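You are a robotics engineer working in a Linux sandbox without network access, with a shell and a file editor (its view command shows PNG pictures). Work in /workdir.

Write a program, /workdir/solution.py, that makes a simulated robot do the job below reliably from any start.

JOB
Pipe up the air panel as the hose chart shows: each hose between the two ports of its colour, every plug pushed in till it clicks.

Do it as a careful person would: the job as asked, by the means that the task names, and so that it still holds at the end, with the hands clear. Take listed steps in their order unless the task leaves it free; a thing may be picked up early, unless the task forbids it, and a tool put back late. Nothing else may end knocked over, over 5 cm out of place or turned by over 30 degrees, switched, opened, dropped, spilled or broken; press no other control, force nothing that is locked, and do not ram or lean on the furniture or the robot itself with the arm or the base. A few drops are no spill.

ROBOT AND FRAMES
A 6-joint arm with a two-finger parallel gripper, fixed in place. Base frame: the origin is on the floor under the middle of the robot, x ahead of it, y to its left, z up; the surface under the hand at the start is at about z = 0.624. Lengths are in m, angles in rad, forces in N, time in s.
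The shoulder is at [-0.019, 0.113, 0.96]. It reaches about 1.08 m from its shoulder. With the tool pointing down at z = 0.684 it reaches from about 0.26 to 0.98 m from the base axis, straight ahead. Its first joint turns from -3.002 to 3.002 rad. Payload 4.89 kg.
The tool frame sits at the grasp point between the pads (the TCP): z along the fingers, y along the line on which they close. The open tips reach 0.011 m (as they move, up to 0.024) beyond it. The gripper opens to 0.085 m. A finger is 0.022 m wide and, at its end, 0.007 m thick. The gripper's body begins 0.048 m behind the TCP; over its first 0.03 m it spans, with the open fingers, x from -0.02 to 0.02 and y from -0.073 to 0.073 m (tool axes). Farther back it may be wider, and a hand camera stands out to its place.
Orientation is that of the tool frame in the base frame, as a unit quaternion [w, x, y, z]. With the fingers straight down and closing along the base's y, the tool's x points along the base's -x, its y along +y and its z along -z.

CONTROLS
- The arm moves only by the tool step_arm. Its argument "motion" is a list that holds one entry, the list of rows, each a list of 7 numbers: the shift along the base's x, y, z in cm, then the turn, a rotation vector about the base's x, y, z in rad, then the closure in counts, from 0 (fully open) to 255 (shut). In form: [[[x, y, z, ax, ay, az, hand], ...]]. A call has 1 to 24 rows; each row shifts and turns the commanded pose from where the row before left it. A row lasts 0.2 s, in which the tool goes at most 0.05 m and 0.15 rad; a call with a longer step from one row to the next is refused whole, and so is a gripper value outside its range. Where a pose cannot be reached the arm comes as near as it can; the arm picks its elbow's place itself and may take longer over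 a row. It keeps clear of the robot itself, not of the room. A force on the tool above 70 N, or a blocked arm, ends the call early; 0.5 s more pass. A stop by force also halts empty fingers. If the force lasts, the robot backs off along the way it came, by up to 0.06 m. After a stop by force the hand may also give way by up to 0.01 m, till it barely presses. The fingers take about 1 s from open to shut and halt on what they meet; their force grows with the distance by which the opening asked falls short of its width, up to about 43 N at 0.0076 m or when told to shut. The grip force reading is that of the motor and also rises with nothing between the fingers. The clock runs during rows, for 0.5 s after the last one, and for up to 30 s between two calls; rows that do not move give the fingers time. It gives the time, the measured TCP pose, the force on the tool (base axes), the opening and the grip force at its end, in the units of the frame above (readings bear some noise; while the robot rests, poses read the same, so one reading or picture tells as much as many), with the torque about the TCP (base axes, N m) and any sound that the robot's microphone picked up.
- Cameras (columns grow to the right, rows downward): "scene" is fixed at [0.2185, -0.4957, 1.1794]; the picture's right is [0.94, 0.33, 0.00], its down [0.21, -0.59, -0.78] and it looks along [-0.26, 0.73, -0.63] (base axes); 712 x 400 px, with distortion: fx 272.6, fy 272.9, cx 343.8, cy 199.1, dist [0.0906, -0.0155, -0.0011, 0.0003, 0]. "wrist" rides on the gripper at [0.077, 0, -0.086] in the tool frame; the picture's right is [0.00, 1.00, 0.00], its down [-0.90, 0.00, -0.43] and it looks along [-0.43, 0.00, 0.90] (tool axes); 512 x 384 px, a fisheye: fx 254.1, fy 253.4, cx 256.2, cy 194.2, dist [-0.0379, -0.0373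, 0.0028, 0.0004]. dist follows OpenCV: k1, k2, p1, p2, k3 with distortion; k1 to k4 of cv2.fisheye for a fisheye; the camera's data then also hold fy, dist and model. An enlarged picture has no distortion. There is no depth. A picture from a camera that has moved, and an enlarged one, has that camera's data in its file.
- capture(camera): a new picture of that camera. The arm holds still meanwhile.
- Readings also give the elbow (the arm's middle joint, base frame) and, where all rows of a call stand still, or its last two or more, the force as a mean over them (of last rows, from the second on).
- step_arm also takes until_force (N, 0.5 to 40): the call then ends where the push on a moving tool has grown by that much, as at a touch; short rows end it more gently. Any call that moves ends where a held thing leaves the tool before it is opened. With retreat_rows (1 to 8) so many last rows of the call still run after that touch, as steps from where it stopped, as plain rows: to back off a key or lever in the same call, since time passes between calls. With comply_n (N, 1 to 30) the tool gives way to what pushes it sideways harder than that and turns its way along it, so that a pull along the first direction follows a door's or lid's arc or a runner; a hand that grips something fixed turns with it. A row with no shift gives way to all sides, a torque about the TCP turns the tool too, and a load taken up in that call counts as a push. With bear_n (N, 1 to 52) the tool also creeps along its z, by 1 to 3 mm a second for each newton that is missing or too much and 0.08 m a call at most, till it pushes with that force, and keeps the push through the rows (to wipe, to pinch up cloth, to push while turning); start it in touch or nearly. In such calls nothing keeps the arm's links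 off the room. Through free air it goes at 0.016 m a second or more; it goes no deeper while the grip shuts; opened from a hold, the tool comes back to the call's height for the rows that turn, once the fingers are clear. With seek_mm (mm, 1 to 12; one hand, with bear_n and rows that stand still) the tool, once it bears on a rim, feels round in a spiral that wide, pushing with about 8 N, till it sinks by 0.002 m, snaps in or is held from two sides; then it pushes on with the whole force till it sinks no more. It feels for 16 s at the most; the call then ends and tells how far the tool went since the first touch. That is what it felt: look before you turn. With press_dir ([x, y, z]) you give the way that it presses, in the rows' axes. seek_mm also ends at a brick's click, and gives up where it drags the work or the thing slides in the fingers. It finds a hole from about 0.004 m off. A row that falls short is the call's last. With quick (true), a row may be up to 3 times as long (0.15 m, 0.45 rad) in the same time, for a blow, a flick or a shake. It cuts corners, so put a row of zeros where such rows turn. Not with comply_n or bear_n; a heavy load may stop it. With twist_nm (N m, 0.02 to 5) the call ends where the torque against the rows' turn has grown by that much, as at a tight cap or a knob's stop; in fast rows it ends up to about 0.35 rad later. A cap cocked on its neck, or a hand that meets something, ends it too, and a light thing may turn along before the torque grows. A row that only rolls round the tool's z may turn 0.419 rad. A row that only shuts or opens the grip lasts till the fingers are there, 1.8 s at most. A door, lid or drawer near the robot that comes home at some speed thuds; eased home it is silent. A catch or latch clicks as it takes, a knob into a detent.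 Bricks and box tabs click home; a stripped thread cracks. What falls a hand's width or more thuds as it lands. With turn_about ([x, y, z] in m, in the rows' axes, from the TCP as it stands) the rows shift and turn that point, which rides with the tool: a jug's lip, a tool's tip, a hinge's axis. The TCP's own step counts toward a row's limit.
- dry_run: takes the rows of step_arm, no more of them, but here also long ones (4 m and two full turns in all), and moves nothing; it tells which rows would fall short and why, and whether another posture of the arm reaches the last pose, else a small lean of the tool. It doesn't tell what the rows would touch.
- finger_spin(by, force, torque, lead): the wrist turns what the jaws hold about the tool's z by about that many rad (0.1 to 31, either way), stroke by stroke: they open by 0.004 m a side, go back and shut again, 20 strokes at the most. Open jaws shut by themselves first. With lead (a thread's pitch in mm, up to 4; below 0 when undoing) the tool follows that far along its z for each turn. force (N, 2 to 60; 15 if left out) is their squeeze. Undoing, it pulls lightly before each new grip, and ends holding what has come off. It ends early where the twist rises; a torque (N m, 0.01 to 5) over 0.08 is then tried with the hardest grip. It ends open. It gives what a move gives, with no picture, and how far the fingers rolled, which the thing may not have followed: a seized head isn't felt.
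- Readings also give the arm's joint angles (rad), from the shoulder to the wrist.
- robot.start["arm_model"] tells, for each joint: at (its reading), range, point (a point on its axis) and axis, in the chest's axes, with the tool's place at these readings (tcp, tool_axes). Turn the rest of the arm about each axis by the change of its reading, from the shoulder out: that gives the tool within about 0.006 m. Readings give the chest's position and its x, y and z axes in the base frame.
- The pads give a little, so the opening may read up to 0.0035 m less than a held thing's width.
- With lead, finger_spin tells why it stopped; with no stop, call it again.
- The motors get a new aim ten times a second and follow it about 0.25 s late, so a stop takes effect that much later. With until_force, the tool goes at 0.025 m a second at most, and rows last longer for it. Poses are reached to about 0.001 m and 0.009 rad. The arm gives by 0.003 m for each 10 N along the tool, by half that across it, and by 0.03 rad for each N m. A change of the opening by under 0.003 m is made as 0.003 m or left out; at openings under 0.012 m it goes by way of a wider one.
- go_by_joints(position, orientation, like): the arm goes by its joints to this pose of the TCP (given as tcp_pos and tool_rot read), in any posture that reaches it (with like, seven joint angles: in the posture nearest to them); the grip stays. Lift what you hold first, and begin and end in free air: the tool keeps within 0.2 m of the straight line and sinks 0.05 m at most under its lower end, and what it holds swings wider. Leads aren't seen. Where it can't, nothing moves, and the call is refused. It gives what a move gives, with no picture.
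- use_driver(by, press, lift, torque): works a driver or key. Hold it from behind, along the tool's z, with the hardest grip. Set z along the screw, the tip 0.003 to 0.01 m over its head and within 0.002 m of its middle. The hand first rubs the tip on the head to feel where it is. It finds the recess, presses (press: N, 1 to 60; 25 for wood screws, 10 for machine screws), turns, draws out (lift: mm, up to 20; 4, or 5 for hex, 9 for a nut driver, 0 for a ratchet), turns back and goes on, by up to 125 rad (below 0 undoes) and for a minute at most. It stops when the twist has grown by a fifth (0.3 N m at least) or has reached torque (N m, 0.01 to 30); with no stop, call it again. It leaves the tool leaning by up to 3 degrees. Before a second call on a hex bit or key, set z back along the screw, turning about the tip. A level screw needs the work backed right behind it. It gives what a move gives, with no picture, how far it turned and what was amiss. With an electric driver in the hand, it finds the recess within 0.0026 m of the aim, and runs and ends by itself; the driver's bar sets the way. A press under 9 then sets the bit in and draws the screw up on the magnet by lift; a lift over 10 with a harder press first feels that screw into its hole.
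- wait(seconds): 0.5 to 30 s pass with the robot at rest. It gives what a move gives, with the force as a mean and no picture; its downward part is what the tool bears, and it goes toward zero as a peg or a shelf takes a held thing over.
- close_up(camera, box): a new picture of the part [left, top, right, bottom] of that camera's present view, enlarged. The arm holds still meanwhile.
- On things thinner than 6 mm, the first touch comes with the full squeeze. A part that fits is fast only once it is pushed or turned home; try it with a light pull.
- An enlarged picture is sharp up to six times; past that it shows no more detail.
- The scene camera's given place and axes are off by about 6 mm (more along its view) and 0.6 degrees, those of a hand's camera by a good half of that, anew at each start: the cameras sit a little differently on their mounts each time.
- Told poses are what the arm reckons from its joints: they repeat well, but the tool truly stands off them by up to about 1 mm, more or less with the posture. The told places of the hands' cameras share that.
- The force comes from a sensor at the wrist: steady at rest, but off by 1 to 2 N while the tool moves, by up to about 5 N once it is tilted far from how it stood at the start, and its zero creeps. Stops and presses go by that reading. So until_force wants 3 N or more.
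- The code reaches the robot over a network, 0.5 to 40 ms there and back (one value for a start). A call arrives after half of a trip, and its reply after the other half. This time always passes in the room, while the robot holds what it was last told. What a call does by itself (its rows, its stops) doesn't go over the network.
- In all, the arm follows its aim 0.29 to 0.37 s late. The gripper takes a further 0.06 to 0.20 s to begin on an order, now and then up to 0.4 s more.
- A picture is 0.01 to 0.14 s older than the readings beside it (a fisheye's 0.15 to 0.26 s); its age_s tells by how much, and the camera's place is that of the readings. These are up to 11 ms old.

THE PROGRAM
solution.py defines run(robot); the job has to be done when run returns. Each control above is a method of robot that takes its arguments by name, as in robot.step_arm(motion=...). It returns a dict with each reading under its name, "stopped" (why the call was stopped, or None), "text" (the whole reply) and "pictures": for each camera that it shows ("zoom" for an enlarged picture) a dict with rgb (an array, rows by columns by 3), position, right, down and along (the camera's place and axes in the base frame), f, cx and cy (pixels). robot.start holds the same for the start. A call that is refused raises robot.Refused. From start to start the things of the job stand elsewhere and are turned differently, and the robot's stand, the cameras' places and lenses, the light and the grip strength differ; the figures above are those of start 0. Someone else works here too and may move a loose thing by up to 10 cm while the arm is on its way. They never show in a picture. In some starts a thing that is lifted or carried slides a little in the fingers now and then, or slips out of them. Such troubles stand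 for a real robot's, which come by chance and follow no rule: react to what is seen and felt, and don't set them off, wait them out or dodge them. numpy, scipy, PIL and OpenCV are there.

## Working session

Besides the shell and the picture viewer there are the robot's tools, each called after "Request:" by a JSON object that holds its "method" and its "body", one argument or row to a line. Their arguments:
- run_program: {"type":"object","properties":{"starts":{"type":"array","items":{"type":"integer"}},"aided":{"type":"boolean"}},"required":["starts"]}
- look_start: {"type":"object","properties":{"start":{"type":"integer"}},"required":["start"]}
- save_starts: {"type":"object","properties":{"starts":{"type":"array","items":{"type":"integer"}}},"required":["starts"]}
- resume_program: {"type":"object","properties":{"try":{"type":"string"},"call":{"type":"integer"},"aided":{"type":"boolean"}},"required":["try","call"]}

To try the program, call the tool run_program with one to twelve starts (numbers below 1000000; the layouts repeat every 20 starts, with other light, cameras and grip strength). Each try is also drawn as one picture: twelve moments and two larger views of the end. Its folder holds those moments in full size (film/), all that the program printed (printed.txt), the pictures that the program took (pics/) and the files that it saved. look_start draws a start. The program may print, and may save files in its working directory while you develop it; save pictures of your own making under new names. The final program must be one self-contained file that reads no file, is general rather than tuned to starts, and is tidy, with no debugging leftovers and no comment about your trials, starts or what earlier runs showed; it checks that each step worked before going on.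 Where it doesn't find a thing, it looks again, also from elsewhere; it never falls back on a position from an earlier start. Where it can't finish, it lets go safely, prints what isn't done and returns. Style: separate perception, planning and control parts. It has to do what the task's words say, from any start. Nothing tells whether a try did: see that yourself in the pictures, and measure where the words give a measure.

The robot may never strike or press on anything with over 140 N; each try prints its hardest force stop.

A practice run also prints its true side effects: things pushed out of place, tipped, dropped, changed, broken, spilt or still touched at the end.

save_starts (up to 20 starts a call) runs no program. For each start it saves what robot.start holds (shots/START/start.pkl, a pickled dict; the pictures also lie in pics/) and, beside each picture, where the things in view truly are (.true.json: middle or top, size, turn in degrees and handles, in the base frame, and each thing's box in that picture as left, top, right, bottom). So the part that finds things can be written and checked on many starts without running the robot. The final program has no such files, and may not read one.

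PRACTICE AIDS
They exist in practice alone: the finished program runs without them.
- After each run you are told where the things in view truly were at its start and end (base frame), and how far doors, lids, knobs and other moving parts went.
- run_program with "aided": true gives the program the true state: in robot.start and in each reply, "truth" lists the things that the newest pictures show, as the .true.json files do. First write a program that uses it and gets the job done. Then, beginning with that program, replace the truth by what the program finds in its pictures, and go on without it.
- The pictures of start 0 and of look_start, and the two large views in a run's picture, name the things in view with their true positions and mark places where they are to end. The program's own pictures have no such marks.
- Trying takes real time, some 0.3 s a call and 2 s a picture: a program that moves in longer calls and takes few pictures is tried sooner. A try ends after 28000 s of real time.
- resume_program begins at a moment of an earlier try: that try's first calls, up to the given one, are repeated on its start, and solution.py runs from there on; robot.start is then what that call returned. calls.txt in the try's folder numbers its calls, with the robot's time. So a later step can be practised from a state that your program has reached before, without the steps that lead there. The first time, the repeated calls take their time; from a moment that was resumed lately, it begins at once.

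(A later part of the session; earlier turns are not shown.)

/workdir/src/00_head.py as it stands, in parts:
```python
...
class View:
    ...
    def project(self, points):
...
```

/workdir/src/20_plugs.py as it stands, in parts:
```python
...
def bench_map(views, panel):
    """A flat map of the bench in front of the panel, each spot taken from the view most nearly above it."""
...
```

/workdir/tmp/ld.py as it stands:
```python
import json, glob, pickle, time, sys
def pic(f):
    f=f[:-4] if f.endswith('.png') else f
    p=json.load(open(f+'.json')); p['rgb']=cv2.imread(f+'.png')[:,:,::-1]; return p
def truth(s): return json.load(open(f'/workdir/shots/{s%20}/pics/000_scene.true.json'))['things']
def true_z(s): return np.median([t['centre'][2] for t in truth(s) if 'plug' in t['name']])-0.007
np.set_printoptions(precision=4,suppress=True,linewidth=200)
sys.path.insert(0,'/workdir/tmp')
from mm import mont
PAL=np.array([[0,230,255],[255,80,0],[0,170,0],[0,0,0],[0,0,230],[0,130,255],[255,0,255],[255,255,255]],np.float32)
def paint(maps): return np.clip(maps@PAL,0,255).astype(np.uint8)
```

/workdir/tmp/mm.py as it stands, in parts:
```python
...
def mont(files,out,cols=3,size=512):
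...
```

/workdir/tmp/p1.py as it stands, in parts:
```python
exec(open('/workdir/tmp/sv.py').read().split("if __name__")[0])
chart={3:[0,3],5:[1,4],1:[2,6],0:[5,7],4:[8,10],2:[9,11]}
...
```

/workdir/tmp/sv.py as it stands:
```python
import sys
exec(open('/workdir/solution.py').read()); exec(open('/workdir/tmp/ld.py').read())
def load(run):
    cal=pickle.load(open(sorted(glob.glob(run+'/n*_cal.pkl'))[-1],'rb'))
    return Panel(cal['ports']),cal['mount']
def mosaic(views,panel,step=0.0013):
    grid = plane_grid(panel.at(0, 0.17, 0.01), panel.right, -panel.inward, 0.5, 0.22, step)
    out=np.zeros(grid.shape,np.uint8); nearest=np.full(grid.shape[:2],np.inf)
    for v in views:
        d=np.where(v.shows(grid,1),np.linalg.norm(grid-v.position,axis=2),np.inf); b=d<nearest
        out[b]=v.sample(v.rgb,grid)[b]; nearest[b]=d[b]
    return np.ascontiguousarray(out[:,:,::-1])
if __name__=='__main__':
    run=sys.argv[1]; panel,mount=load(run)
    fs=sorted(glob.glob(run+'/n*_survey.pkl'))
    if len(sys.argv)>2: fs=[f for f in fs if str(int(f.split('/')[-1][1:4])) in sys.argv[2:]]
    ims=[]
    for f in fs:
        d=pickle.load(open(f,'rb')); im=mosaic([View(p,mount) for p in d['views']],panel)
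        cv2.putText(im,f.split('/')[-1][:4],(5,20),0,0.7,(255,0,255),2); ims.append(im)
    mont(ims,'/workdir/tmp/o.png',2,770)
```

Request:
{"method": "run_program", "body": {
  "starts": [0,1,4,5,6,11],
  "aided": true
}}

```text
start 0: the program ran to its end; ended at 1510 s after 867 calls; force stops 0; side effects: none; picture: runs/011_start0/film.png
truly, at the start (base frame, m): yellow hose middle [0.205, 0.537, 0.628]; yellow plug middle [0.31, 0.625, 0.631], turned -64.0 degrees; yellow plug middle [0.339, 0.567, 0.631], turned -64.0 degrees; blue hose middle [0.323, 0.455, 0.628]; blue plug middle [0.41, 0.561, 0.631], turned -53.0 degrees; blue plug middle [0.448, 0.51, 0.631], turned -53.0 degrees; green hose middle [0.396, 0.385, 0.628]; green plug middle [0.495, 0.48, 0.631], turned -59.0 degrees; green plug middle [0.528, 0.425, 0.631], turned -59.0 degrees; black hose middle [0.52, 0.284, 0.628]; black plug middle [0.592, 0.4, 0.631], turned -45.0 degrees; black plug middle [0.637, 0.355, 0.631], turned -45.0 degrees; red hose middle [0.617, 0.193, 0.63]; red plug middle [0.686, 0.308, 0.631], turned -44.0 degrees; red plug middle [0.719, 0.281, 0.631], turned -36.0 degrees; orange hose middle [0.602, 0.124, 0.629]
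truly, at the end (base frame, m): yellow hose middle [0.508, 0.351, 0.649]; yellow plug middle [0.551, 0.487, 0.669], turned -40.0 degrees; yellow plug middle [0.634, 0.415, 0.669], turned -41.0 degrees; blue hose middle [0.327, 0.477, 0.639]; blue plug middle [0.415, 0.605, 0.669], turned -41.0 degrees; blue plug middle [0.47, 0.456, 0.631], turned -79.0 degrees; green hose middle [0.661, 0.222, 0.649]; green plug middle [0.695, 0.363, 0.669], turned -40.0 degrees; green plug middle [0.794, 0.279, 0.669], turned -41.0 degrees; black hose middle [0.545, 0.303, 0.628]; black plug middle [0.61, 0.425, 0.631], turned -43.0 degrees; black plug middle [0.659, 0.379, 0.631], turned -41.0 degrees; red hose middle [0.701, 0.154, 0.63]; red plug middle [0.709, 0.283, 0.632], turned -173.0 degrees; red plug middle [0.738, 0.278, 0.633], turned 153.0 degrees; orange hose middle [0.74, 0.032, 0.628]
-2.6  0.  18.3] (array([-2.8,  0.5, 17.5]), 90)
   hung 102 0.0135 [-2.6  0.  18.3] (array([-3. ,  0.6, 17.4]), 90)
   offered 103 0.0135 [-2.6  0.  18.3] (array([-3.1,  0.8, 17.5]), 90)
   try 0 0 depth 3.9 [-1.2 -2.8  2.5]
      heard snap 1383.5
   push [-0.1 13.1  0.4] [-2.6 -9.2  4.3]
survey 104 yel(-0.060 0.089 30 0.81) blu(-0.186 0.050 -9 0.37) blu(-0.124 0.063 -9 0.32) bla(0.123 0.024 0 0.93) bla(0.057 0.024 0 0.75) red(0.249 0.048 10 0.51) red(0.228 0.063 50 0.50) ora(0.426 0.097 10 0.50) ora(0.329 0.114 30 0.42)
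STEP yellow to 5 None from [-0.06   0.089  0.007] 1397.9
   look 105
   plug h 7.9 pitch -2.0 score 0.83 open 26.0 side 0.0 cost 0.0 (array([-1.6, -0.1, -0.2]), 90, np.float64(-0.3))
      stop stopped in row 17: the force on the tool changed by as much as was asked; the commanded po 1412.1 [ 1.6  1.3 -0.2]
   touch at [-0.5  0.5 -1.4] height 24.5 w 0.0261
   shut 0.0132 height 25.4 [ 1.59  1.61 -0.6 ]
   gripped 106 0.0132 [-2.3 -0.  17.5] (array([-3.9,  0. , 17.6]), 90)
   lifted 107 0.0132 [-2.3 -0.  17.5] (array([-3.9,  0.4, 17.8]), 90)
   offered 108 0.0132 [-2.3 -0.  17.5] (array([-3.7,  0.8, 17.8]), 90)
   try 0 0 depth 4.4 [ 0.3 -5.9  4. ]
      heard snap 1430.6
   push [-0.2 12.   1.4] [  0.1 -15.9   6.2]
survey 109 blu(-0.186 0.050 -9 0.47) blu(-0.123 0.063 -9 0.45) bla(0.123 0.024 0 0.90) bla(0.057 0.021 0 0.76) red(0.228 0.063 50 0.56) red(0.249 0.048 10 0.52) ora(0.426 0.097 10 0.51) ora(0.328 0.116 30 0.39)
   plan 8.5  blueL>2(-0.11,2.7) orangeR>4(-0.27,2.5) blackR>3(-0.31,1.7) redL>8(0.23,3.1) {'black': ['yellow'], 'red': ['green']}
STEP blue to 2 -0.10999999999999971 from [-0.186  0.05   0.007] 1445.1
   look 110
   plug h 6.7 pitch -0.5 score 0.97 open 26.0 side 0.0 cost 0.0 (array([-0.5, -1.3, -1.2]), 90, np.float64(-0.0))
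      stop stopped in row 17: the force on the tool changed by as much as was asked; the commanded po 1460.3 [ 1.3  1.9 -0.5]
   touch at [-0.3  0.8 -0.2] height 24.5 w 0.0264
   shut 0.0135 height 25.5 [ 1.33  2.43 -0.87]
   gripped 111 0.0135 [-1.9  0.  18.8] (array([-1.8,  0.7, 17.7]), 90)
   lifted 112 0.0135 [-1.9  0.  18.8] (array([-2.2,  0.9, 17. ]), 90)
   hung 113 0.0135 [-1.9  0.  18.8] (array([-2.3,  0.6, 17.3]), 90)
   offered 114 0.0135 [-1.9  0.  18.8] (array([-2.8,  0.5, 17.4]), 90)
   try 0 0 depth 3.4 [-0.6 -4.3  1.7]
   push [-0.1  9.5  0.2] [ -0.3 -19.9   6.1]
   push [-0.2 10.1  0.2] [  0.6 -22.5   6.8]
      heard snap 1506.8
   push [-0.1 13.8 -0.1] [ -0.1 -17.1   4.8]
seated 5

start 1: the program ran to its end; ended at 1219 s after 765 calls; force stops 0; side effects: none; picture: runs/011_start1/film.png
truly, at the start (base frame, m): yellow hose middle [0.141, 0.69, 0.617]; yellow plug middle [0.221, 0.802, 0.62], turned -49.0 degrees; yellow plug middle [0.263, 0.754, 0.62], turned -49.0 degrees; blue hose middle [0.273, 0.534, 0.617]; blue plug middle [0.281, 0.67, 0.62], turned -17.0 degrees; blue plug middle [0.342, 0.652, 0.62], turned -17.0 degrees; green hose middle [0.327, 0.534, 0.62]; green plug middle [0.393, 0.648, 0.622], turned 157.0 degrees; green plug middle [0.445, 0.581, 0.62], turned 105.0 degrees; black hose middle [0.445, 0.418, 0.617]; black plug middle [0.493, 0.538, 0.62], turned -39.0 degrees; black plug middle [0.535, 0.525, 0.62], turned -29.0 degrees; red hose middle [0.558, 0.371, 0.619]; red plug middle [0.575, 0.505, 0.62], turned -21.0 degrees; red plug middle [0.626, 0.49, 0.62], turned -17.0 degrees; orange hose middle [0.599, 0.33, 0.619]
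truly, at the end (base frame, m): yellow hose middle [0.436, 0.538, 0.637]; yellow plug middle [0.484, 0.672, 0.658], turned -42.0 degrees; yellow plug middle [0.564, 0.597, 0.658], turned -43.0 degrees; blue hose middle [0.364, 0.62, 0.639]; blue plug middle [0.35, 0.792, 0.658], turned -41.0 degrees; blue plug middle [0.535, 0.625, 0.658], turned -44.0 degrees; green hose middle [0.039, 0.779, 0.619]; green plug middle [0.134, 0.874, 0.621], turned 138.0 degrees; green plug middle [0.165, 0.727, 0.62], turned 67.0 degrees; black hose middle [0.626, 0.333, 0.625]; black plug middle [0.757, 0.334, 0.621], turned -104.0 degrees; black plug middle [0.758, 0.299, 0.62], turned -93.0 degrees; red hose middle [0.552, 0.404, 0.626]; red plug middle [0.505, 0.552, 0.62], turned -2.0 degrees; red plug middle [0.676, 0.497, 0.658], turned -41.0 degrees; orange hose middle [0.321, 0.606, 0.629]
re(-0.309 0.180 -69 1.03) bla(0.428 0.106 -19 0.50) bla(0.320 0.098 -9 0.37) ora(0.366 0.087 -49 0.74) ora(0.287 0.022 -39 0.65)
STEP blue to 2 None from [-0.109  0.099  0.007] 1058.5
   look 84
   plug h 6.4 pitch -0.1 score 0.80 open 26.0 side 0.0 cost 6.0 (array([ 0.9,  0.9, -0.2]), 90, np.float64(-0.1))
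      stop stopped in row 17: the force on the tool changed by as much as was asked; the commanded po 1073.5 [ 0.3  0.8 -0.5]
   touch at [ 0.2  0.1 -1. ] height 23.5 w 0.0264
   shut 0.0132 height 24.8 [-0.05  0.46 -0.45]
   gripped 85 0.0132 [-2.   0.  18.3] (array([-2.1, -0.8, 18.1]), 90)
   lifted 86 0.0132 [-2.   0.  18.3] (array([-1.2, -0.1, 17.7]), 90)
   offered 87 0.0132 [-2.   0.  18.3] (array([-1.6, -0.1, 17.6]), 90)
   try 0 0 depth 3.7 [ 0.3 -2.7  0.5]
   push [-0.2  9.9  0. ] [  2.  -17.4   3.3]
   push [-0.2 12.3  0. ] [  1.5 -15.5   3.5]
      heard snap 1098.0
   push [-0.2 13.8 -0.1] [  2.8 -15.8   2.3]
survey 88 gre(-0.424 0.096 0 1.11) gre(-0.309 0.180 -69 1.06) bla(0.426 0.106 -19 0.47) bla(0.320 0.098 0 0.40) ora(0.366 0.087 -49 0.70) ora(0.287 0.022 -39 0.65)
   plan 5.6  orangeR>4(-0.25,2.6) greenR>11(0.19,0.6) blackR>3(-0.31,3.1) {'orange': ['red']}
STEP orange to 4 -0.25499999999999984 from [0.366 0.087 0.007] 1112.5
   look 89
   plug h 7.1 pitch -0.4 score 1.20 open 26.0 side 0.0 cost 0.0 None
      stop stopped in row 17: the force on the tool changed by as much as was asked; the commanded po 1126.7 [0.1 0.2 1. ]
   touch at [-0.1  0.1 -1.3] height 23.8 w 0.0256
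   shut 0.0136 height 25.0 [0.45 0.44 0.3 ]
   gripped 90 0.0136 [-2.  -0.  17.9] None
   lifted 91 0.0136 [-2.  -0.  17.9] None
   hung 92 0.0136 [-2.  -0.  17.9] None
   offered 93 0.0136 [-2.  -0.  17.9] None
   try 0 0 depth 4.2 [-0.8 -4.1  0.1]
      heard snap 1177.9
   push [ 0.1 12.6  0.2] [  1.4 -13.3   4.1]
survey 94 gre(-0.424 0.096 0 1.13) gre(-0.309 0.180 -69 1.01) bla(0.395 0.077 -59 0.31) bla(0.420 0.104 -49 0.31) red(0.071 0.086 40 0.72) ora(-0.241 0.095 40 0.49)
STEP red to 8 None from [0.07  0.086 0.007] 1192.9
   look 95
   plug h 6.4 pitch 1.2 score 0.57 open 21.5 side 2.3 cost 151.9 (array([ 0.3,  0.2, -0.1]), 90, np.float64(0.3))
survey 96 gre(-0.424 0.096 0 1.14) gre(-0.309 0.180 -69 1.02) bla(0.395 0.077 -59 0.30) red(0.071 0.086 40 0.65) ora(-0.241 0.095 40 0.53)
STEP red to 8 None from [0.07  0.086 0.007] 1211.5
   look 97
   plug h 6.9 pitch 0.8 score 0.57 open 21.5 side 2.3 cost 149.5 (array([0.2, 0.3, 0.3]), 90, np.float64(0.5))
seated 6

start 4: the program ran to its end; ended at 1246 s after 782 calls; force stops 0; side effects: none; picture: runs/011_start4/film.png
truly, at the start (base frame, m): yellow hose middle [0.099, 0.594, 0.626]; yellow plug middle [0.207, 0.679, 0.629], turned -65.0 degrees; yellow plug middle [0.234, 0.621, 0.629], turned -65.0 degrees; blue hose middle [0.223, 0.449, 0.628]; blue plug middle [0.324, 0.547, 0.629], turned -61.0 degrees; blue plug middle [0.366, 0.455, 0.629], turned -74.0 degrees; green hose middle [0.317, 0.433, 0.626]; green plug middle [0.384, 0.554, 0.629], turned -43.0 degrees; green plug middle [0.437, 0.502, 0.629], turned -46.0 degrees; black hose middle [0.431, 0.319, 0.627]; black plug middle [0.447, 0.455, 0.629], turned -20.0 degrees; black plug middle [0.512, 0.432, 0.629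], turned -23.0 degrees; red hose middle [0.409, 0.298, 0.63]; red plug middle [0.512, 0.375, 0.629], turned 131.0 degrees; red plug middle [0.54, 0.314, 0.629], turned 95.0 degrees; orange hose middle [0.567, 0.19, 0.626]
truly, at the end (base frame, m): yellow hose middle [0.436, 0.424, 0.647]; yellow plug middle [0.492, 0.555, 0.667], turned -47.0 degrees; yellow plug middle [0.568, 0.476, 0.667], turned -47.0 degrees; blue hose middle [0.257, 0.468, 0.626]; blue plug middle [0.257, 0.621, 0.629], turned -17.0 degrees; blue plug middle [0.393, 0.535, 0.629], turned -48.0 degrees; green hose middle [0.573, 0.28, 0.647]; green plug middle [0.623, 0.416, 0.667], turned -46.0 degrees; green plug middle [0.712, 0.322, 0.667], turned -47.0 degrees; black hose middle [0.288, 0.567, 0.653]; black plug middle [0.417, 0.636, 0.667], turned -48.0 degrees; black plug middle [0.32, 0.683, 0.629], turned -10.0 degrees; red hose middle [0.546, 0.324, 0.646]; red plug middle [0.671, 0.366, 0.667], turned -49.0 degrees; red plug middle [0.596, 0.446, 0.667], turned -45.0 degrees; orange hose middle [0.311, 0.563, 0.647]
ool changed by as much as was asked; the commanded po 1087.1 [-1.3 -0.4  2.8]
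   touch at [ 0.1  0.6 22.8] height 48.5 w 0.0221
   shut 0.0 height 49.4 [-1.43 -0.31  1.59]
survey 83 blu(-0.236 0.135 29 0.50) bla(-0.231 0.060 29 0.62)
STEP black to 0 None from [-0.231  0.06   0.007] 1103.7
   look 84
   plug h 7.0 pitch -0.6 score 0.92 open 21.5 side -2.3 cost 15.4 (array([-0.2, -0.8,  0.7]), 90, np.float64(-0.5))
      stop stopped in row 12: the force on the tool changed by as much as was asked; the commanded po 1118.4 [-0.7 -0.9  3.1]
   touch at [ 1.  -0.2 21.7] height 46.8 w 0.0221
   shut 0.0 height 46.7 [-0.27 -0.5   1.46]
survey 85 blu(-0.234 0.136 29 0.31) bla(-0.236 0.052 39 0.62)
STEP black to 0 None from [-0.236  0.052  0.007] 1135.0
   look 86
   plug h 7.5 pitch -1.1 score 0.87 open 21.5 side -2.3 cost 14.6 (array([-0. , -1.3,  1.1]), 90, np.float64(-0.9))
      stop stopped in row 9: the force on the tool changed by as much as was asked; the commanded pos 1149.2 [-0.3 -0.6  2.8]
   touch at [ 1.3  0.7 30.6] height 56.3 w 0.0216
   shut 0.0 height 55.9 [-0.14 -0.1   1.  ]
survey 87 blu(-0.234 0.136 29 0.34) bla(-0.235 0.048 39 0.67)
STEP black to 0 None from [-0.235  0.048  0.007] 1165.6
   look 88
   plug h 8.5 pitch 3.2 score 0.85 open 21.5 side -2.3 cost 18.9 (array([-0.3, -1.5,  2.6]), 90, np.float64(-1.4))
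      stop stopped in row 7: the force on the tool changed by as much as was asked; the commanded pos 1179.4 [-0.3 -1.2  3. ]
   touch at [ 0.9  0.8 35.2] height 61.3 w 0.0212
   shut 0.0 height 61.1 [-0.21 -0.1   1.37]
survey 89 blu(-0.236 0.136 29 0.32) bla(-0.237 0.047 39 0.63)
STEP black to 0 None from [-0.237  0.047  0.007] 1195.8
   look 90
   plug h 8.2 pitch 0.5 score 0.84 open 21.5 side -2.3 cost 15.5 (array([-0.1, -1.7,  1.9]), 90, np.float64(-2.1))
      stop stopped in row 7: the force on the tool changed by as much as was asked; the commanded pos 1209.6 [ 0.  -0.7  3.5]
   touch at [ 1.   1.1 35.7] height 61.8 w 0.0212
   shut 0.0 height 61.2 [0.17 0.55 1.27]
survey 91 blu(-0.236 0.136 29 0.36) bla(-0.237 0.047 39 0.60)
STEP black to 0 None from [-0.237  0.047  0.007] 1226.4
   look 92
   plug h 8.0 pitch 2.3 score 0.85 open 21.5 side -2.3 cost 17.9 (array([-0.2, -1. ,  1.9]), 90, np.float64(-0.6))
      stop stopped in row 7: the force on the tool changed by as much as was asked; the commanded pos 1240.2 [-0.3  0.1  4. ]
   touch at [ 0.8  0.4 34.5] height 60.1 w 0.0212
   shut 0.0 height 59.4 [-0.11 -0.05  1.66]
seated 9

start 5: the program ran to its end; ended at 1440 s after 816 calls; force stops 0; side effects: none; picture: runs/011_start5/film.png
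truly, at the start (base frame, m): yellow hose middle [0.274, 0.516, 0.625]; yellow plug middle [0.283, 0.652, 0.628], turned -21.0 degrees; yellow plug middle [0.346, 0.635, 0.628], turned -17.0 degrees; blue hose middle [0.295, 0.41, 0.626]; blue plug middle [0.367, 0.521, 0.628], turned 153.0 degrees; blue plug middle [0.403, 0.475, 0.63], turned 113.0 degrees; green hose middle [0.406, 0.309, 0.628]; green plug middle [0.43, 0.438, 0.628], turned -22.0 degrees; green plug middle [0.445, 0.437, 0.628], turned -6.0 degrees; black hose middle [0.436, 0.259, 0.626]; black plug middle [0.523, 0.359, 0.628], turned 143.0 degrees; black plug middle [0.563, 0.279, 0.63], turned 92.0 degrees; red hose middle [0.505, 0.185, 0.625]; red plug middle [0.602, 0.282, 0.628], turned -59.0 degrees; red plug middle [0.636, 0.227, 0.628], turned -59.0 degrees; orange hose middle [0.522, 0.081, 0.625]
truly, at the end (base frame, m): yellow hose middle [0.139, 0.614, 0.625]; yellow plug middle [0.23, 0.722, 0.628], turned -54.0 degrees; yellow plug middle [0.285, 0.623, 0.628], turned -75.0 degrees; blue hose middle [0.295, 0.41, 0.626]; blue plug middle [0.367, 0.521, 0.628], turned 153.0 degrees; blue plug middle [0.403, 0.475, 0.63], turned 113.0 degrees; green hose middle [0.406, 0.309, 0.628]; green plug middle [0.43, 0.438, 0.628], turned -22.0 degrees; green plug middle [0.445, 0.437, 0.628], turned -6.0 degrees; black hose middle [0.436, 0.259, 0.626]; black plug middle [0.523, 0.359, 0.628], turned 143.0 degrees; black plug middle [0.563, 0.277, 0.63], turned 91.0 degrees; red hose middle [0.567, 0.225, 0.645]; orange hose middle [0.605, 0.027, 0.625]; orange plug middle [0.697, 0.135, 0.628], turned -54.0 degrees
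o 1258.5 [ 1.2 -0.2  0.9]
   touch at [-0.  -0.  -1.2] height 23.6 w 0.0259
   shut 0.0137 height 24.3 [ 0.82 -0.13  0.09]
   gripped 94 0.0137 [-2.  -0.  17.5] (array([-1.8, -0.3, 17.2]), 90)
   lifted 95 0.0137 [-2.  -0.  17.5] (array([-2.3, -0.2, 17.6]), 90)
   hung 96 0.0137 [-2.  -0.  17.5] (array([-2. , -0.4, 17.5]), 90)
survey 97 yel(-0.423 0.096 0 1.01) yel(-0.314 0.116 -20 0.92) blu(-0.126 0.116 -20 0.52) blu(-0.180 0.114 19 0.47) gre(-0.075 0.116 29 0.67) gre(-0.064 0.105 49 0.57) bla(0.044 0.093 9 0.51) ora(0.326 0.096 0 0.86) ora(0.438 0.117 -30 0.71)
   plan 16.0  yellowL>park(-0.33,1.5) orangeL>park(0.42,1.5) greenL>9(0.28,8.9) orangeR>4(-0.25,0.5) blackL>park(0.42,4.9) yellowR>7(-0.01,0.1) blueR>6(-0.16,4.0) blackR>3(-0.31,0.5) {'black': ['green', 'red']}
STEP yellow to None -0.325 from [-0.423  0.096  0.007] 1311.4
   look 98
   plug h 7.0 pitch -0.7 score 1.13 open 26.0 side 0.0 cost 0.0 (array([-0.4,  0.1, -0.2]), 90, np.float64(-0.3))
      stop stopped in row 17: the force on the tool changed by as much as was asked; the commanded po 1328.2 [1.3 0.  0.5]
   touch at [-0.2  0.3 -1.5] height 23.5 w 0.0256
   shut 0.0137 height 24.8 [ 0.97 -0.11  0.07]
   gripped 99 0.0137 [-1.3  0.  17.8] (array([-1.8,  0.4, 17.7]), 90)
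   lifted 100 0.0137 [-1.3  0.  17.8] (array([-1.4, -0.7, 18.1]), 90)
   hung 101 0.0137 [-1.3  0.  17.8] (array([-1.5, -0.3, 17.7]), 90)
survey 102 yel(-0.319 0.116 -20 0.97) yel(-0.425 0.097 0 0.93) blu(-0.126 0.116 -20 0.56) blu(-0.180 0.114 19 0.50) gre(-0.075 0.116 29 0.63) gre(-0.064 0.105 49 0.60) bla(0.044 0.093 9 0.52) bla(0.126 0.112 -40 0.31) ora(0.326 0.096 0 0.83) ora(0.438 0.117 -30 0.71)
   plan 15.4  yellowL>park(-0.33,1.5) orangeL>park(0.42,1.5) greenL>9(0.28,8.9) orangeR>4(-0.25,0.5) blackL>park(0.42,4.6) yellowR>7(-0.01,0.1) blueR>6(-0.16,3.0) blackR>3(-0.31,0.5) {'black': ['green', 'red']}
STEP yellow to None -0.325 from [-0.425  0.097  0.007] 1380.8
   look 103
   plug h 7.4 pitch -0.5 score 1.16 open 26.0 side 0.0 cost 0.0 (array([-0.1,  0.3,  0.2]), 90, np.float64(0.1))
      stop stopped in row 17: the force on the tool changed by as much as was asked; the commanded po 1397.4 [1.5 0.1 0.1]
   touch at [ 0.2  0.1 -1.9] height 23.5 w 0.0263
   shut 0.0137 height 24.9 [ 1.28 -0.03 -0.3 ]
   gripped 104 0.0137 [-1.6  0.  17.5] (array([-1.7, -0.1, 17.8]), 90)
   lifted 105 0.0137 [-1.6  0.  17.5] (array([-2.3, -0. , 17.6]), 90)
   hung 106 0.0137 [-1.6  0.  17.5] (array([-1.8,  0.2, 17.7]), 90)
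seated 2

start 6: the program ran to its end; ended at 974 s after 619 calls; force stops 0; side effects: none; picture: runs/011_start6/film.png
truly, at the start (base frame, m): yellow hose middle [0.256, 0.495, 0.618]; yellow plug middle [0.338, 0.605, 0.621], turned -50.0 degrees; yellow plug middle [0.379, 0.556, 0.621], turned -50.0 degrees; blue hose middle [0.339, 0.274, 0.618]; blue plug middle [0.399, 0.404, 0.621], turned -40.0 degrees; blue plug middle [0.474, 0.322, 0.621], turned -56.0 degrees; green hose middle [0.43, 0.298, 0.619]; green plug middle [0.466, 0.431, 0.621], turned -30.0 degrees; green plug middle [0.534, 0.392, 0.621], turned -34.0 degrees; black hose middle [0.487, 0.256, 0.621]; black plug middle [0.59, 0.338, 0.621], turned 142.0 degrees; black plug middle [0.567, 0.367, 0.621], turned 133.0 degrees; red hose middle [0.541, 0.173, 0.618]; red plug middle [0.656, 0.231, 0.621], turned -79.0 degrees; red plug middle [0.674, 0.205, 0.621], turned -65.0 degrees; orange hose middle [0.731, -0.009, 0.618]
truly, at the end (base frame, m): yellow hose middle [0.513, 0.284, 0.638]; yellow plug middle [0.57, 0.413, 0.659], turned -46.0 degrees; yellow plug middle [0.647, 0.334, 0.659], turned -46.0 degrees; blue hose middle [0.448, 0.371, 0.64]; blue plug middle [0.446, 0.543, 0.659], turned -44.0 degrees; blue plug middle [0.619, 0.363, 0.659], turned -48.0 degrees; green hose middle [0.656, 0.138, 0.639]; green plug middle [0.703, 0.276, 0.659], turned -45.0 degrees; green plug middle [0.793, 0.184, 0.659], turned -46.0 degrees; black hose middle [0.35, 0.457, 0.64]; black plug middle [0.494, 0.493, 0.658], turned 134.0 degrees; black plug middle [0.39, 0.6, 0.659], turned 135.0 degrees; red hose middle [0.616, 0.181, 0.64]; red plug middle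 [0.675, 0.306, 0.659], turned -46.0 degrees; red plug middle [0.752, 0.227, 0.659], turned -47.0 degrees; orange hose middle [0.389, 0.418, 0.641]
th 4.3 [ 0.6 -4.4 -1.6]
   push [ 0.  11.4  0.1] [  1.1 -17.3   2. ]
      heard snap 766.4
   push [ 0.1 12.9 -0.2] [  1.6 -16.2   2.2]
survey 62 yel(0.112 0.104 -40 0.65) ora(0.433 0.107 -20 0.96) ora(0.326 0.096 0 0.87)
STEP yellow to 7 None from [0.112 0.104 0.007] 782.1
   look 63
   plug h 7.5 pitch -1.6 score 1.00 open 21.5 side 2.3 cost 15.8 (array([ 0.2, -0.1,  0.3]), 90, np.float64(-0.4))
      stop stopped in row 17: the force on the tool changed by as much as was asked; the commanded po 796.9 [-0.7  0.8  1. ]
   touch at [-0.4  0.4 -1.6] height 24.1 w 0.0208
   shut 0.0133 height 25.3 [-1.    1.08  0.85]
   gripped 64 0.0133 [-7.8  0.  17.8] (array([-7.6,  0.5, 18.3]), 90)
   lifted 65 0.0133 [-7.8  0.  17.8] (array([-7.5,  0.4, 18.4]), 90)
   offered 66 0.0133 [-7.8  0.  17.8] (array([-8.2, -0.1, 18.1]), 90)
   try 0 0 depth 3.3 [-0.8 -4.1  2. ]
   push [0.2 9.4 0.5] [  0.2 -19.9   4.2]
   push [ 0.3 10.1 -0.3] [ -0.6 -21.7   3.5]
      heard snap 818.5
   push [ 0.1 13.6 -0.4] [  0.9 -16.7   1.2]
survey 67 ora(0.433 0.107 -20 0.87) ora(0.326 0.097 0 0.87)
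   plan 2.4  orangeR>4(-0.23,2.4) {}
STEP orange to 4 -0.23499999999999982 from [0.434 0.107 0.007] 833.8
   look 68
   plug h 7.0 pitch -0.1 score 1.21 open 26.0 side 0.0 cost 0.0 None
      stop stopped in row 17: the force on the tool changed by as much as was asked; the commanded po 850.6 [-0.3  1.3  1.1]
   touch at [ 0.6  0.1 -1.2] height 23.8 w 0.026
   shut 0.0137 height 24.8 [-0.59  1.12  0.81]
   gripped 69 0.0137 [-2.5 -0.  17.8] None
   lifted 70 0.0137 [-2.5 -0.  17.8] None
   hung 71 0.0137 [-2.5 -0.  17.8] None
   offered 72 0.0133 [-2.5 -0.  17.8] None
   try 0 0 depth 4.0 [ 0.3 -2.4 -2.8]
      heard snap 901.9
   push [-0.2 12.6 -0.3] [  2.4 -12.1  -0.2]
survey 73 ora(-0.255 0.117 39 0.66)
STEP orange to 1 None from [-0.255  0.117  0.007] 917.0
   look 74
   plug h 8.2 pitch -6.7 score 0.89 open 22.0 side -2.0 cost 6.2 None
      stop stopped in row 17: the force on the tool changed by as much as was asked; the commanded po 933.6 [0.1 1.9 3.4]
   touch at [ 0.4  0.4 -1.7] height 24.7 w 0.0216
   shut 0.0137 height 25.2 [-0.25  1.11  1.67]
   gripped 75 0.0137 [-2.1 -0.  17. ] None
   lifted 76 0.0133 [-2.1 -0.  17. ] None
   offered 77 0.0133 [-2.1 -0.  17. ] None
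   try 0 0 depth 0.7 [  1.4 -12.9   4.1]
   try 0 2 depth 3.6 [-0.  -4.2  0.8]
   push [-0.   9.4  1.5] [  2.5 -20.4   3.9]
      heard snap 959.6
   push [ 0.2 12.3  1.2] [  2.1 -17.7   1. ]
survey 78 
seated 12

start 11: the program ran to its end; ended at 1004 s after 694 calls; force stops 0; side effects: none; picture: runs/011_start11/film.png
truly, at the start (base frame, m): yellow hose middle [0.35, 0.469, 0.625]; yellow plug middle [0.319, 0.61, 0.625], turned 2.0 degrees; yellow plug middle [0.42, 0.591, 0.626], turned -18.0 degrees; blue hose middle [0.378, 0.382, 0.624]; blue plug middle [0.47, 0.481, 0.628], turned -53.0 degrees; blue plug middle [0.5, 0.438, 0.625], turned -52.0 degrees; green hose middle [0.404, 0.48, 0.627]; green plug middle [0.527, 0.543, 0.625], turned -74.0 degrees; green plug middle [0.538, 0.486, 0.625], turned -76.0 degrees; black hose middle [0.52, 0.323, 0.622]; black plug middle [0.584, 0.444, 0.625], turned -41.0 degrees; black plug middle [0.633, 0.402, 0.625], turned -41.0 degrees; red hose middle [0.588, 0.187, 0.622]; red plug middle [0.635, 0.318, 0.625], turned -29.0 degrees; red plug middle [0.669, 0.289, 0.625], turned -24.0 degrees; orange hose middle [0.658, 0.075, 0.624]
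truly, at the end (base frame, m): yellow hose middle [0.529, 0.406, 0.648]; yellow plug middle [0.635, 0.496, 0.664], turned -42.0 degrees; yellow plug middle [0.611, 0.503, 0.626], turned -42.0 degrees; blue hose middle [0.388, 0.477, 0.623]; blue plug middle [0.513, 0.449, 0.626], turned 86.0 degrees; blue plug middle [0.505, 0.421, 0.627], turned 55.0 degrees; green hose middle [0.721, 0.225, 0.645]; green plug middle [0.768, 0.361, 0.663], turned -45.0 degrees; green plug middle [0.86, 0.27, 0.664], turned -46.0 degrees; black hose middle [0.411, 0.503, 0.635]; black plug middle [0.359, 0.657, 0.626], turned 0.0 degrees; black plug middle [0.558, 0.576, 0.663], turned -46.0 degrees; red hose middle [0.686, 0.26, 0.642]; red plug middle [0.741, 0.391, 0.664], turned -45.0 degrees; red plug middle [0.817, 0.312, 0.663], turned -46.0 degrees; orange plug middle [0.89, 0.101, 0.626], turned 117.0 degrees
1.6 score 0.98 open 21.5 side 2.3 cost 42.0 (array([0.9, 0.1, 1.2]), 90, np.float64(-0.9))
      stop stopped in row 3: the force on the tool changed by as much as was asked; the commanded pos 885.5 [-0.7  1.9 -1.3]
   touch at [-0.3  0.5 45.6] height 70.9 w 0.0218
   shut 0.0 height 72.4 [-0.46  0.37 -0.74]
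survey 69 yel(-0.050 0.026 0 0.85) blu(-0.085 0.132 -49 0.84) blu(-0.075 0.154 -79 0.84) ora(0.430 0.108 -20 1.18) ora(0.325 0.095 0 1.17)
STEP yellow to 7 None from [-0.05   0.026  0.007] 902.4
   look 70
   plug h 7.5 pitch 0.7 score 1.07 open 21.5 side 2.3 cost 31.0 (array([ 0.5, -0.3,  1.1]), 90, np.float64(-0.9))
      stop stopped in row 3: the force on the tool changed by as much as was asked; the commanded pos 914.0 [-1.6  0.7  0.1]
   touch at [ 0.1  0.8 45.7] height 71.0 w 0.0207
   shut 0.0 height 72.5 [-0.13  0.79 -0.4 ]
survey 71 yel(-0.050 0.026 0 0.85) blu(-0.074 0.153 -79 0.89) blu(-0.086 0.131 -49 0.84) ora(0.325 0.095 0 1.18) ora(0.429 0.109 -20 1.11)
STEP yellow to 7 None from [-0.05   0.026  0.007] 931.0
   look 72
   plug h 7.2 pitch 1.6 score 1.04 open 21.5 side 2.3 cost 28.3 (array([ 1.6, -0.2,  1. ]), 90, np.float64(-0.6))
      stop stopped in row 3: the force on the tool changed by as much as was asked; the commanded pos 942.3 [-1.1  0.9  0. ]
   touch at [ 0.   1.  44.8] height 69.9 w 0.0207
   shut 0.0 height 70.9 [-0.26 -0.02  0.26]
survey 73 yel(-0.050 0.026 0 0.84) blu(-0.074 0.153 -79 0.88) blu(-0.085 0.132 -49 0.81) ora(0.325 0.095 0 1.19) ora(0.429 0.109 -20 1.17)
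STEP yellow to 7 None from [-0.05   0.026  0.007] 959.0
   look 74
   plug h 7.7 pitch 0.8 score 1.03 open 21.5 side 2.3 cost 21.4 (array([ 1.4, -0.6,  1.4]), 90, np.float64(-0.1))
      stop stopped in row 3: the force on the tool changed by as much as was asked; the commanded pos 970.3 [-1.6  0.9 -0.2]
   touch at [-0.5  0.2 45. ] height 70.7 w 0.0218
   shut 0.0 height 72.0 [-0.61  0.1  -0.08]
survey 75 yel(-0.051 0.024 0 0.82) blu(-0.085 0.132 -49 0.78) blu(-0.075 0.154 -79 0.75) bla(-0.333 0.094 40 0.32) ora(0.430 0.109 -20 1.20) ora(0.327 0.096 0 1.14)
STEP yellow to 7 None from [-0.051  0.024  0.007] 987.0
   look 76
   plug h 7.7 pitch 0.8 score 1.03 open 21.5 side 2.3 cost 12.5 (array([ 1.3, -0.3,  1.4]), 90, np.float64(0.5))
      stop stopped in row 3: the force on the tool changed by as much as was asked; the commanded pos 998.4 [-0.4  0.1 -0.2]
   touch at [-0.   0.7 42.8] height 68.5 w 0.0211
   shut 0.0 height 69.6 [-0.45  1.18  0.16]
seated 6
```

```bash
cd /workdir && cat > tmp/sv2.py <<'EOF'
exec(open('/workdir/tmp/sv.py').read().split("if __name__")[0])
ims=[]
for f in sys.argv[1:]:
    panel,mount=load(f.rsplit('/',1)[0]); d=pickle.load(open(f,'rb')); views=[View(p,mount) for p in d['views']]
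    im=mosaic(views,panel); cv2.putText(im,f[5:-11],(5,20),0,0.7,(255,0,255),2)
    ims+=[im,paint(bench_map(views,panel)[1])]
mont(ims,'tmp/o.png',2,770)
EOF
python3 tmp/sv2.py runs/011_start0/n104_survey.pkl runs/011_start1/n096_survey.pkl runs/011_start4/n091_survey.pkl runs/011_start5/n097_survey.pkl runs/011_start11/n075_survey.pkl
```

```text
(no output)
```

View /workdir/tmp/o.png

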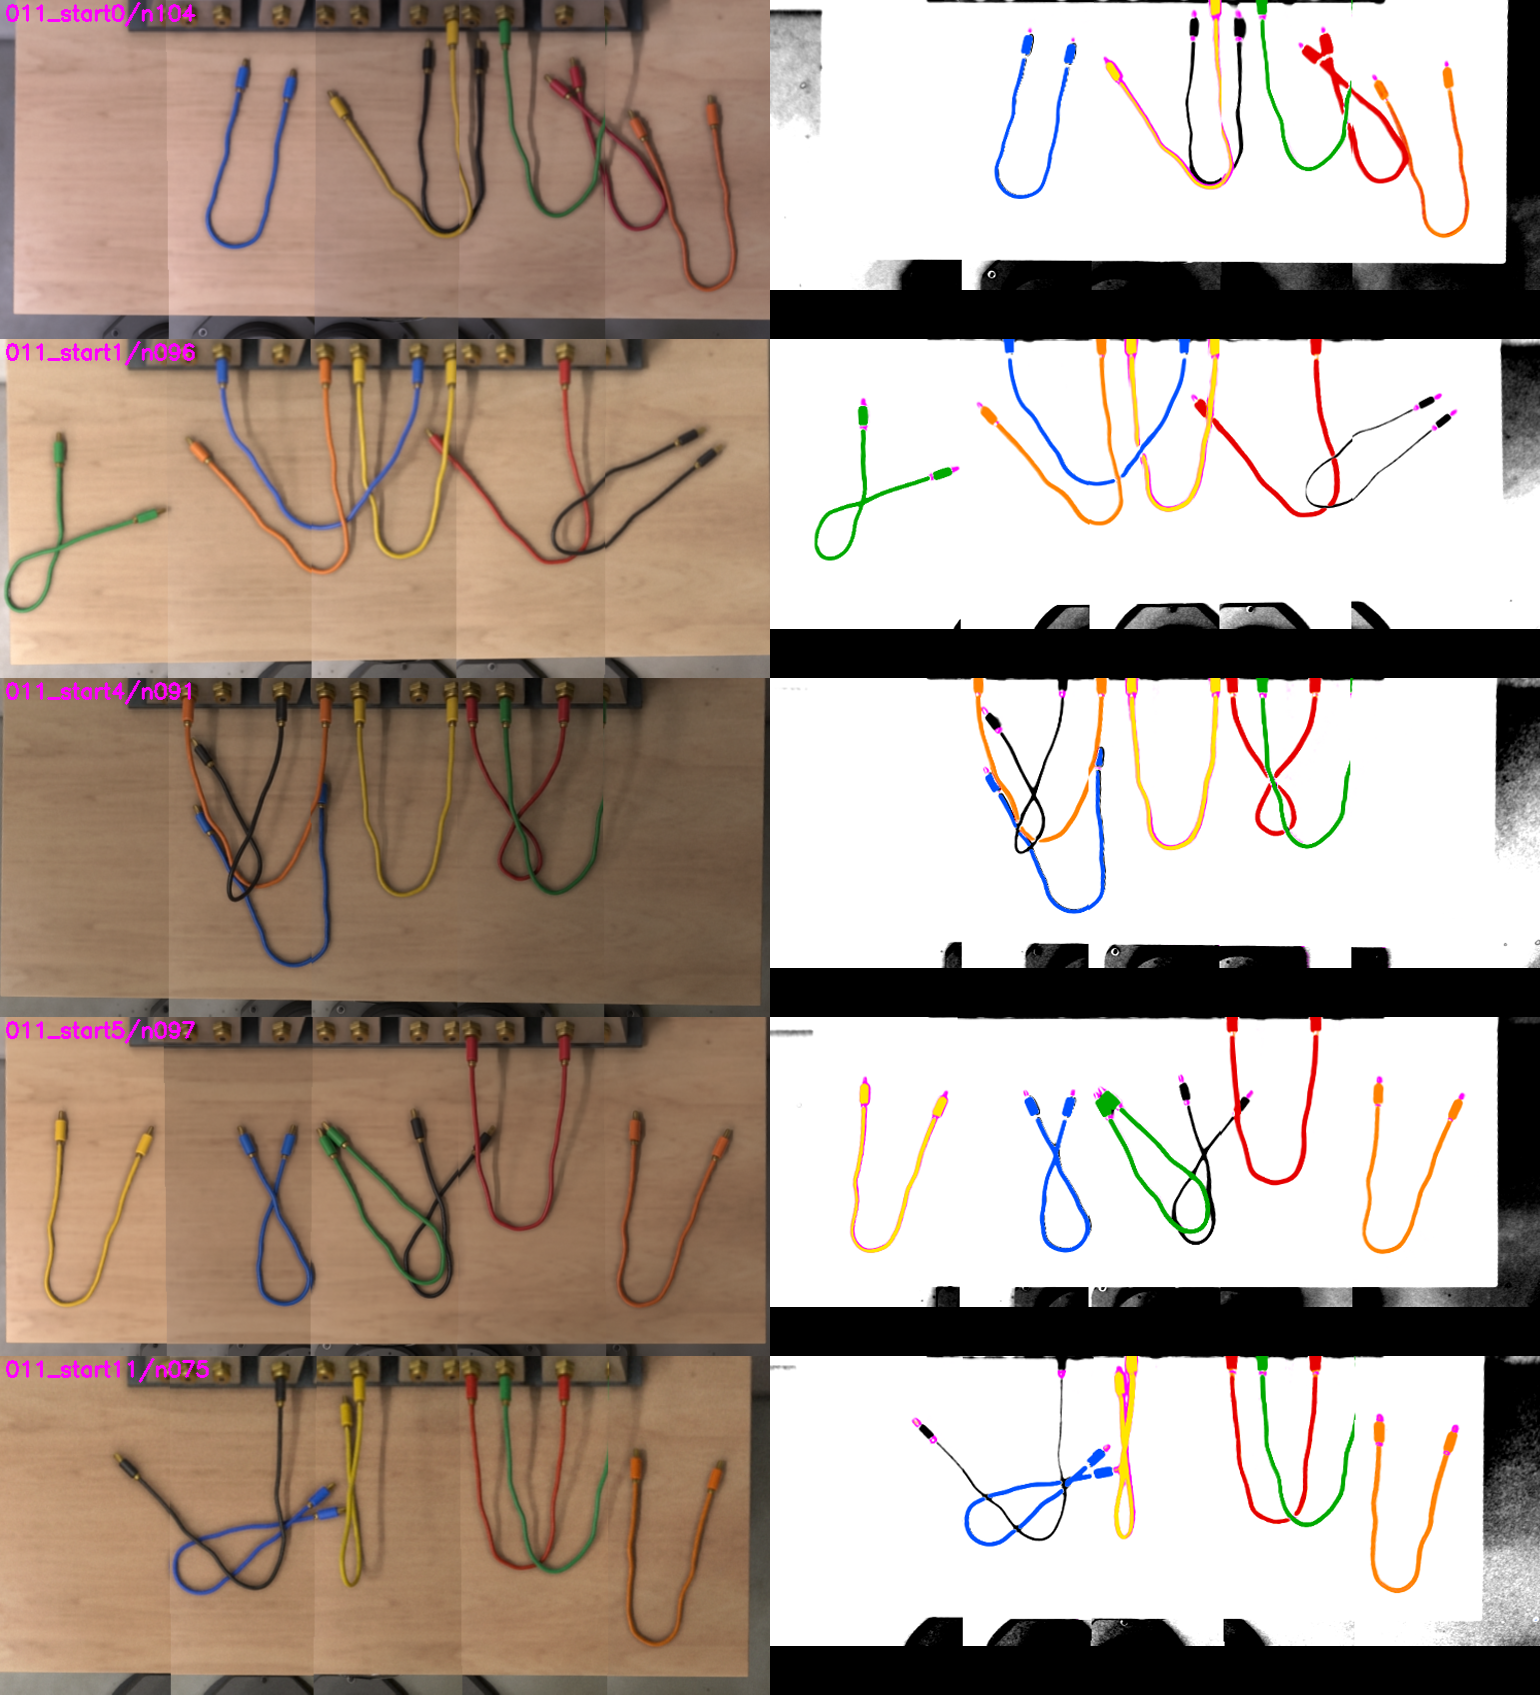

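```bash
cd /workdir && cat > tmp/land.py <<'EOF'
import sys,re,glob,os,numpy as np
for run in sys.argv[1:]:
    L=open(run+('/log.txt' if os.path.exists(run+'/log.txt') else '/printed.txt')).read().split('survey ')[1:]
    def plugs(t,c): return [np.array(list(map(float,m.split()))) for m in re.findall(c[:3]+r'\(([^)]*)\)',t.split('\n')[0])]
    last=None
    for a,b in zip(L,L[1:]):
        m=re.search(r'STEP (\w+) to (\w+) (\S+) from \[ *(\S+) +(\S+)',a)
        if not m or m[3]=='None' or 'hung' not in a: continue
        c=m[1]; land=float(m[3]); src=np.array([float(m[4]),float(m[5])])
        if (c,m[2],land)==last: continue
        last=(c,m[2],land)
        P=sorted(plugs(a,c),key=lambda p:np.linalg.norm(p[:2]-src)); Q=plugs(b,c)
        offs=np.cumsum([-0.29, 0.04, 0.04, 0.07, 0.07, 0.04, 0.07, 0.04, 0.04, 0.04, 0.07, 0.06])
        side=offs[int(m[2])] if m[2]!='None' else np.sign(land)*0.75-land
        if m[2]=='None': Q=sorted(Q,key=lambda p:-np.linalg.norm(p[:2]-[side,0.097]))
        rest=''
        if len(P)>1:
            d=(P[1][0]-P[0][0]-1j*(P[1][1]-P[0][1]))*np.exp(-1j*np.radians(P[0][2])); rest='rest %6.3f %6.3f %4d'%(d.real,-d.imag,P[1][2]-P[0][2])
        print(run[-3:],a[:3],c[:3],m[2].ljust(4),rest,' plan %6.3f'%(land-side),' got %6.3f %5.3f %4d'%(Q[0][0]-side,*Q[0][1:3]) if Q else None)
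EOF
python3 tmp/land.py runs/011_start*; grep -h "gripped\|lifted\|hung\|offered" runs/011_start*/printed.txt | grep array | python3 -c "
import sys,re,numpy as np
g=None
for l in sys.stdin:
    v=np.array(list(map(float,re.search(r'array\(\[(.*)\]\), (\d+)',l).group(0)[7:].replace('])','').split(','))))
    if 'gripped' in l: g=v
    elif np.abs(v-g).max()>1.6: print(l.strip(),g)
"
```

```text
rt0 2 y yel None rest  0.062  0.006    0  plan  0.100  got  0.106 0.114  -19
rt0 72  ora None rest -0.052 -0.002  -10  plan -0.100  got -0.097 0.116   30
rt0 77  yel None rest  0.112  0.013  -19  plan  0.100  got  0.109 0.118  -19
rt0 87  gre 11   rest -0.063  0.001    0  plan -0.120  got -0.149 0.102   40
rt0 98  yel 7    rest -0.107  0.016   19  plan -0.105  got -0.140 0.089   30
rt1 2 y yel None rest  0.064 -0.003    0  plan  0.100  got  0.144 0.150  -39
rt1 36  bla None   plan  0.100  got  0.101 0.106  -19
rt1 41  yel None rest  0.123  0.027  -29  plan  0.100  got  0.124 0.121  -29
rt1 46  yel 5    rest  0.123  0.024  -29  plan  0.105  got  0.139 0.084  -29
rt1 57  red None rest  0.054 -0.005   10  plan  0.100  got  0.116 0.129  -19
rt1 62  red 10   rest -0.119  0.006   19  plan -0.100  got -0.158 0.107   30
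rt1 72  gre None rest  0.068  0.041  -49  plan  0.100  got  0.116 0.180  -69
rt1 77  blu 6    rest -0.063 -0.005    0  plan -0.140  got -0.149 0.099   40
rt1 88  ora 4    rest -0.101  0.017   10  plan -0.185  got -0.171 0.095   40
t11 2 y ora None rest  0.060  0.016  -39  plan  0.100  got -0.097 0.108   19
t11 12  red 10   rest -0.044 -0.010    0  plan -0.100  got -0.134 0.087   40
t11 23  gre 9    rest  0.057  0.003    0  plan  0.115  got  0.140 0.166  -49
t11 34  yel None rest -0.095  0.015   10  plan  0.100  got  0.000 0.094  -20
t11 39  bla 3    rest -0.062  0.004    0  plan -0.190 None
t11 45  yel 5      plan  0.090  got -0.017 0.026    0
rt4 2 y yel None rest  0.065 -0.003    0  plan  0.100  got  0.107 0.114  -20
rt4 7 y ora None rest  0.065  0.004    0  plan  0.100  got  0.101 0.107  -20
rt4 12  ora 4    rest -0.100  0.025   20  plan -0.150  got -0.111 0.153   50
rt4 23  bla None rest -0.098  0.299 -159  plan  0.100  got -0.241 0.397 -140
rt4 30  bla None rest -0.180 -0.007 -230  plan -0.100  got -0.344 0.397 -140
rt4 35  red 8    rest -0.023 -0.007  -20  plan  0.100  got -0.132 0.085   39
rt4 48  gre 11   rest -0.066 -0.009   -9  plan -0.230  got -0.218 0.125   39
rt4 59  yel None rest  0.108  0.018  -20  plan  0.100  got  0.115 0.111  -20
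rt4 64  yel 7    rest -0.112  0.027   20  plan -0.090  got -0.120 0.069   29
rt4 75  bla 3    rest -0.388  0.243 -149  plan -0.180  got -0.089 0.062   29
rt5 2 y ora None rest  0.063  0.003    0  plan  0.100  got  0.104 0.107  -20
rt5 9 y red 8    rest  0.064 -0.003    0  plan  0.100  got  0.141 0.085  -40
rt5 20  yel None rest  0.065 -0.008   10  plan  0.100  got  0.110 0.111  -20
rt5 25  ora None rest  0.105  0.007  -20  plan  0.100  got  0.108 0.114  -20
rt5 32  yel None rest  0.109  0.012  -20  plan  0.100  got  0.113 0.113  -20
rt5 42  ora None rest  0.107  0.018  -20  plan  0.100  got  0.110 0.111  -20
rt5 47  yel None rest  0.114  0.021  -20  plan  0.100  got  0.104 0.114  -20
rt5 62  ora None rest  0.109  0.013  -20  plan  0.100  got  0.112 0.119  -30
rt5 67  yel None rest  0.116  0.016  -20  plan  0.100  got  0.116 0.112  -20
rt6 2 y red 10   rest -0.034  0.007  -10  plan -0.100  got -0.140 0.102   39
rt6 13  yel None rest  0.066  0.001    0  plan  0.100  got  0.113 0.111  -20
rt6 18  bla 3    rest -0.036 -0.009  -10  plan -0.095  got -0.140 0.091   39
rt6 29  ora None rest  0.065 -0.004    0  plan  0.100  got  0.108 0.107  -20
rt6 34  gre 11   rest -0.076  0.010    9  plan -0.230  got -0.232 0.143   49
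rt6 45  blu 6    rest -0.106  0.013   19  plan -0.100  got -0.137 0.093   39
rt6 56  yel 5    rest  0.110  0.013  -20  plan  0.105  got  0.142 0.104  -40
rt6 67  ora 4    rest -0.104  0.027   20  plan -0.165  got -0.185 0.117   39
hung 22 0.0133 [-1.9  0.  16.9] (array([-2.7, -0. , 17.1]), 95) [-2.1 -0.4 17.9 92. ]
offered 23 0.0133 [-1.9  0.  16.9] (array([-1.9,  0.5, 16.9]), 95) [-2.1 -0.4 17.9 92. ]
hung 60 0.0137 [-2.   0.  17.2] (array([-1.8, -0. , 17.3]), 93) [-1.2 -0.1 17.7 90. ]
offered 61 0.0137 [-2.   0.  17.2] (array([-1.1, -0.4, 17.5]), 93) [-1.2 -0.1 17.7 90. ]
```

```bash
cd /workdir && cat > tmp/b1.py <<'EOF'
exec(open('/workdir/tmp/sv.py').read().split("if __name__")[0])
ims=[]
for run,fs in (('runs/011_start0',('n104_survey','n105_look','n106_held')),('runs/011_start1',('n096_survey','n097_look','n091_held'))):
    panel,mount=load(run)
    c=pickle.load(open(f'{run}/{fs[1]}.pkl','rb'))['plug']['centre']
    for f in fs:
        d=pickle.load(open(f'{run}/{f}.pkl','rb')); vs=[View(p,mount) for p in d['views']]
        v=min(vs,key=lambda v:np.linalg.norm(v.position-c)); u=v.project(c).astype(int) if 'held' not in f else (256,230)
        ims.append(cv2.resize(np.ascontiguousarray(v.rgb[max(u[1]-64,0):u[1]+64,u[0]-64:u[0]+64,::-1]),None,fx=4,fy=4,interpolation=cv2.INTER_NEAREST))
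        print(v.focal)
mont(ims,'tmp/o.png',3,440)
EOF
python3 tmp/b1.py
```

```text
[302. 302.]
[302. 302.]
[715.3 715.3]
[302. 302.]
[302. 302.]
[715.3 715.3]
```

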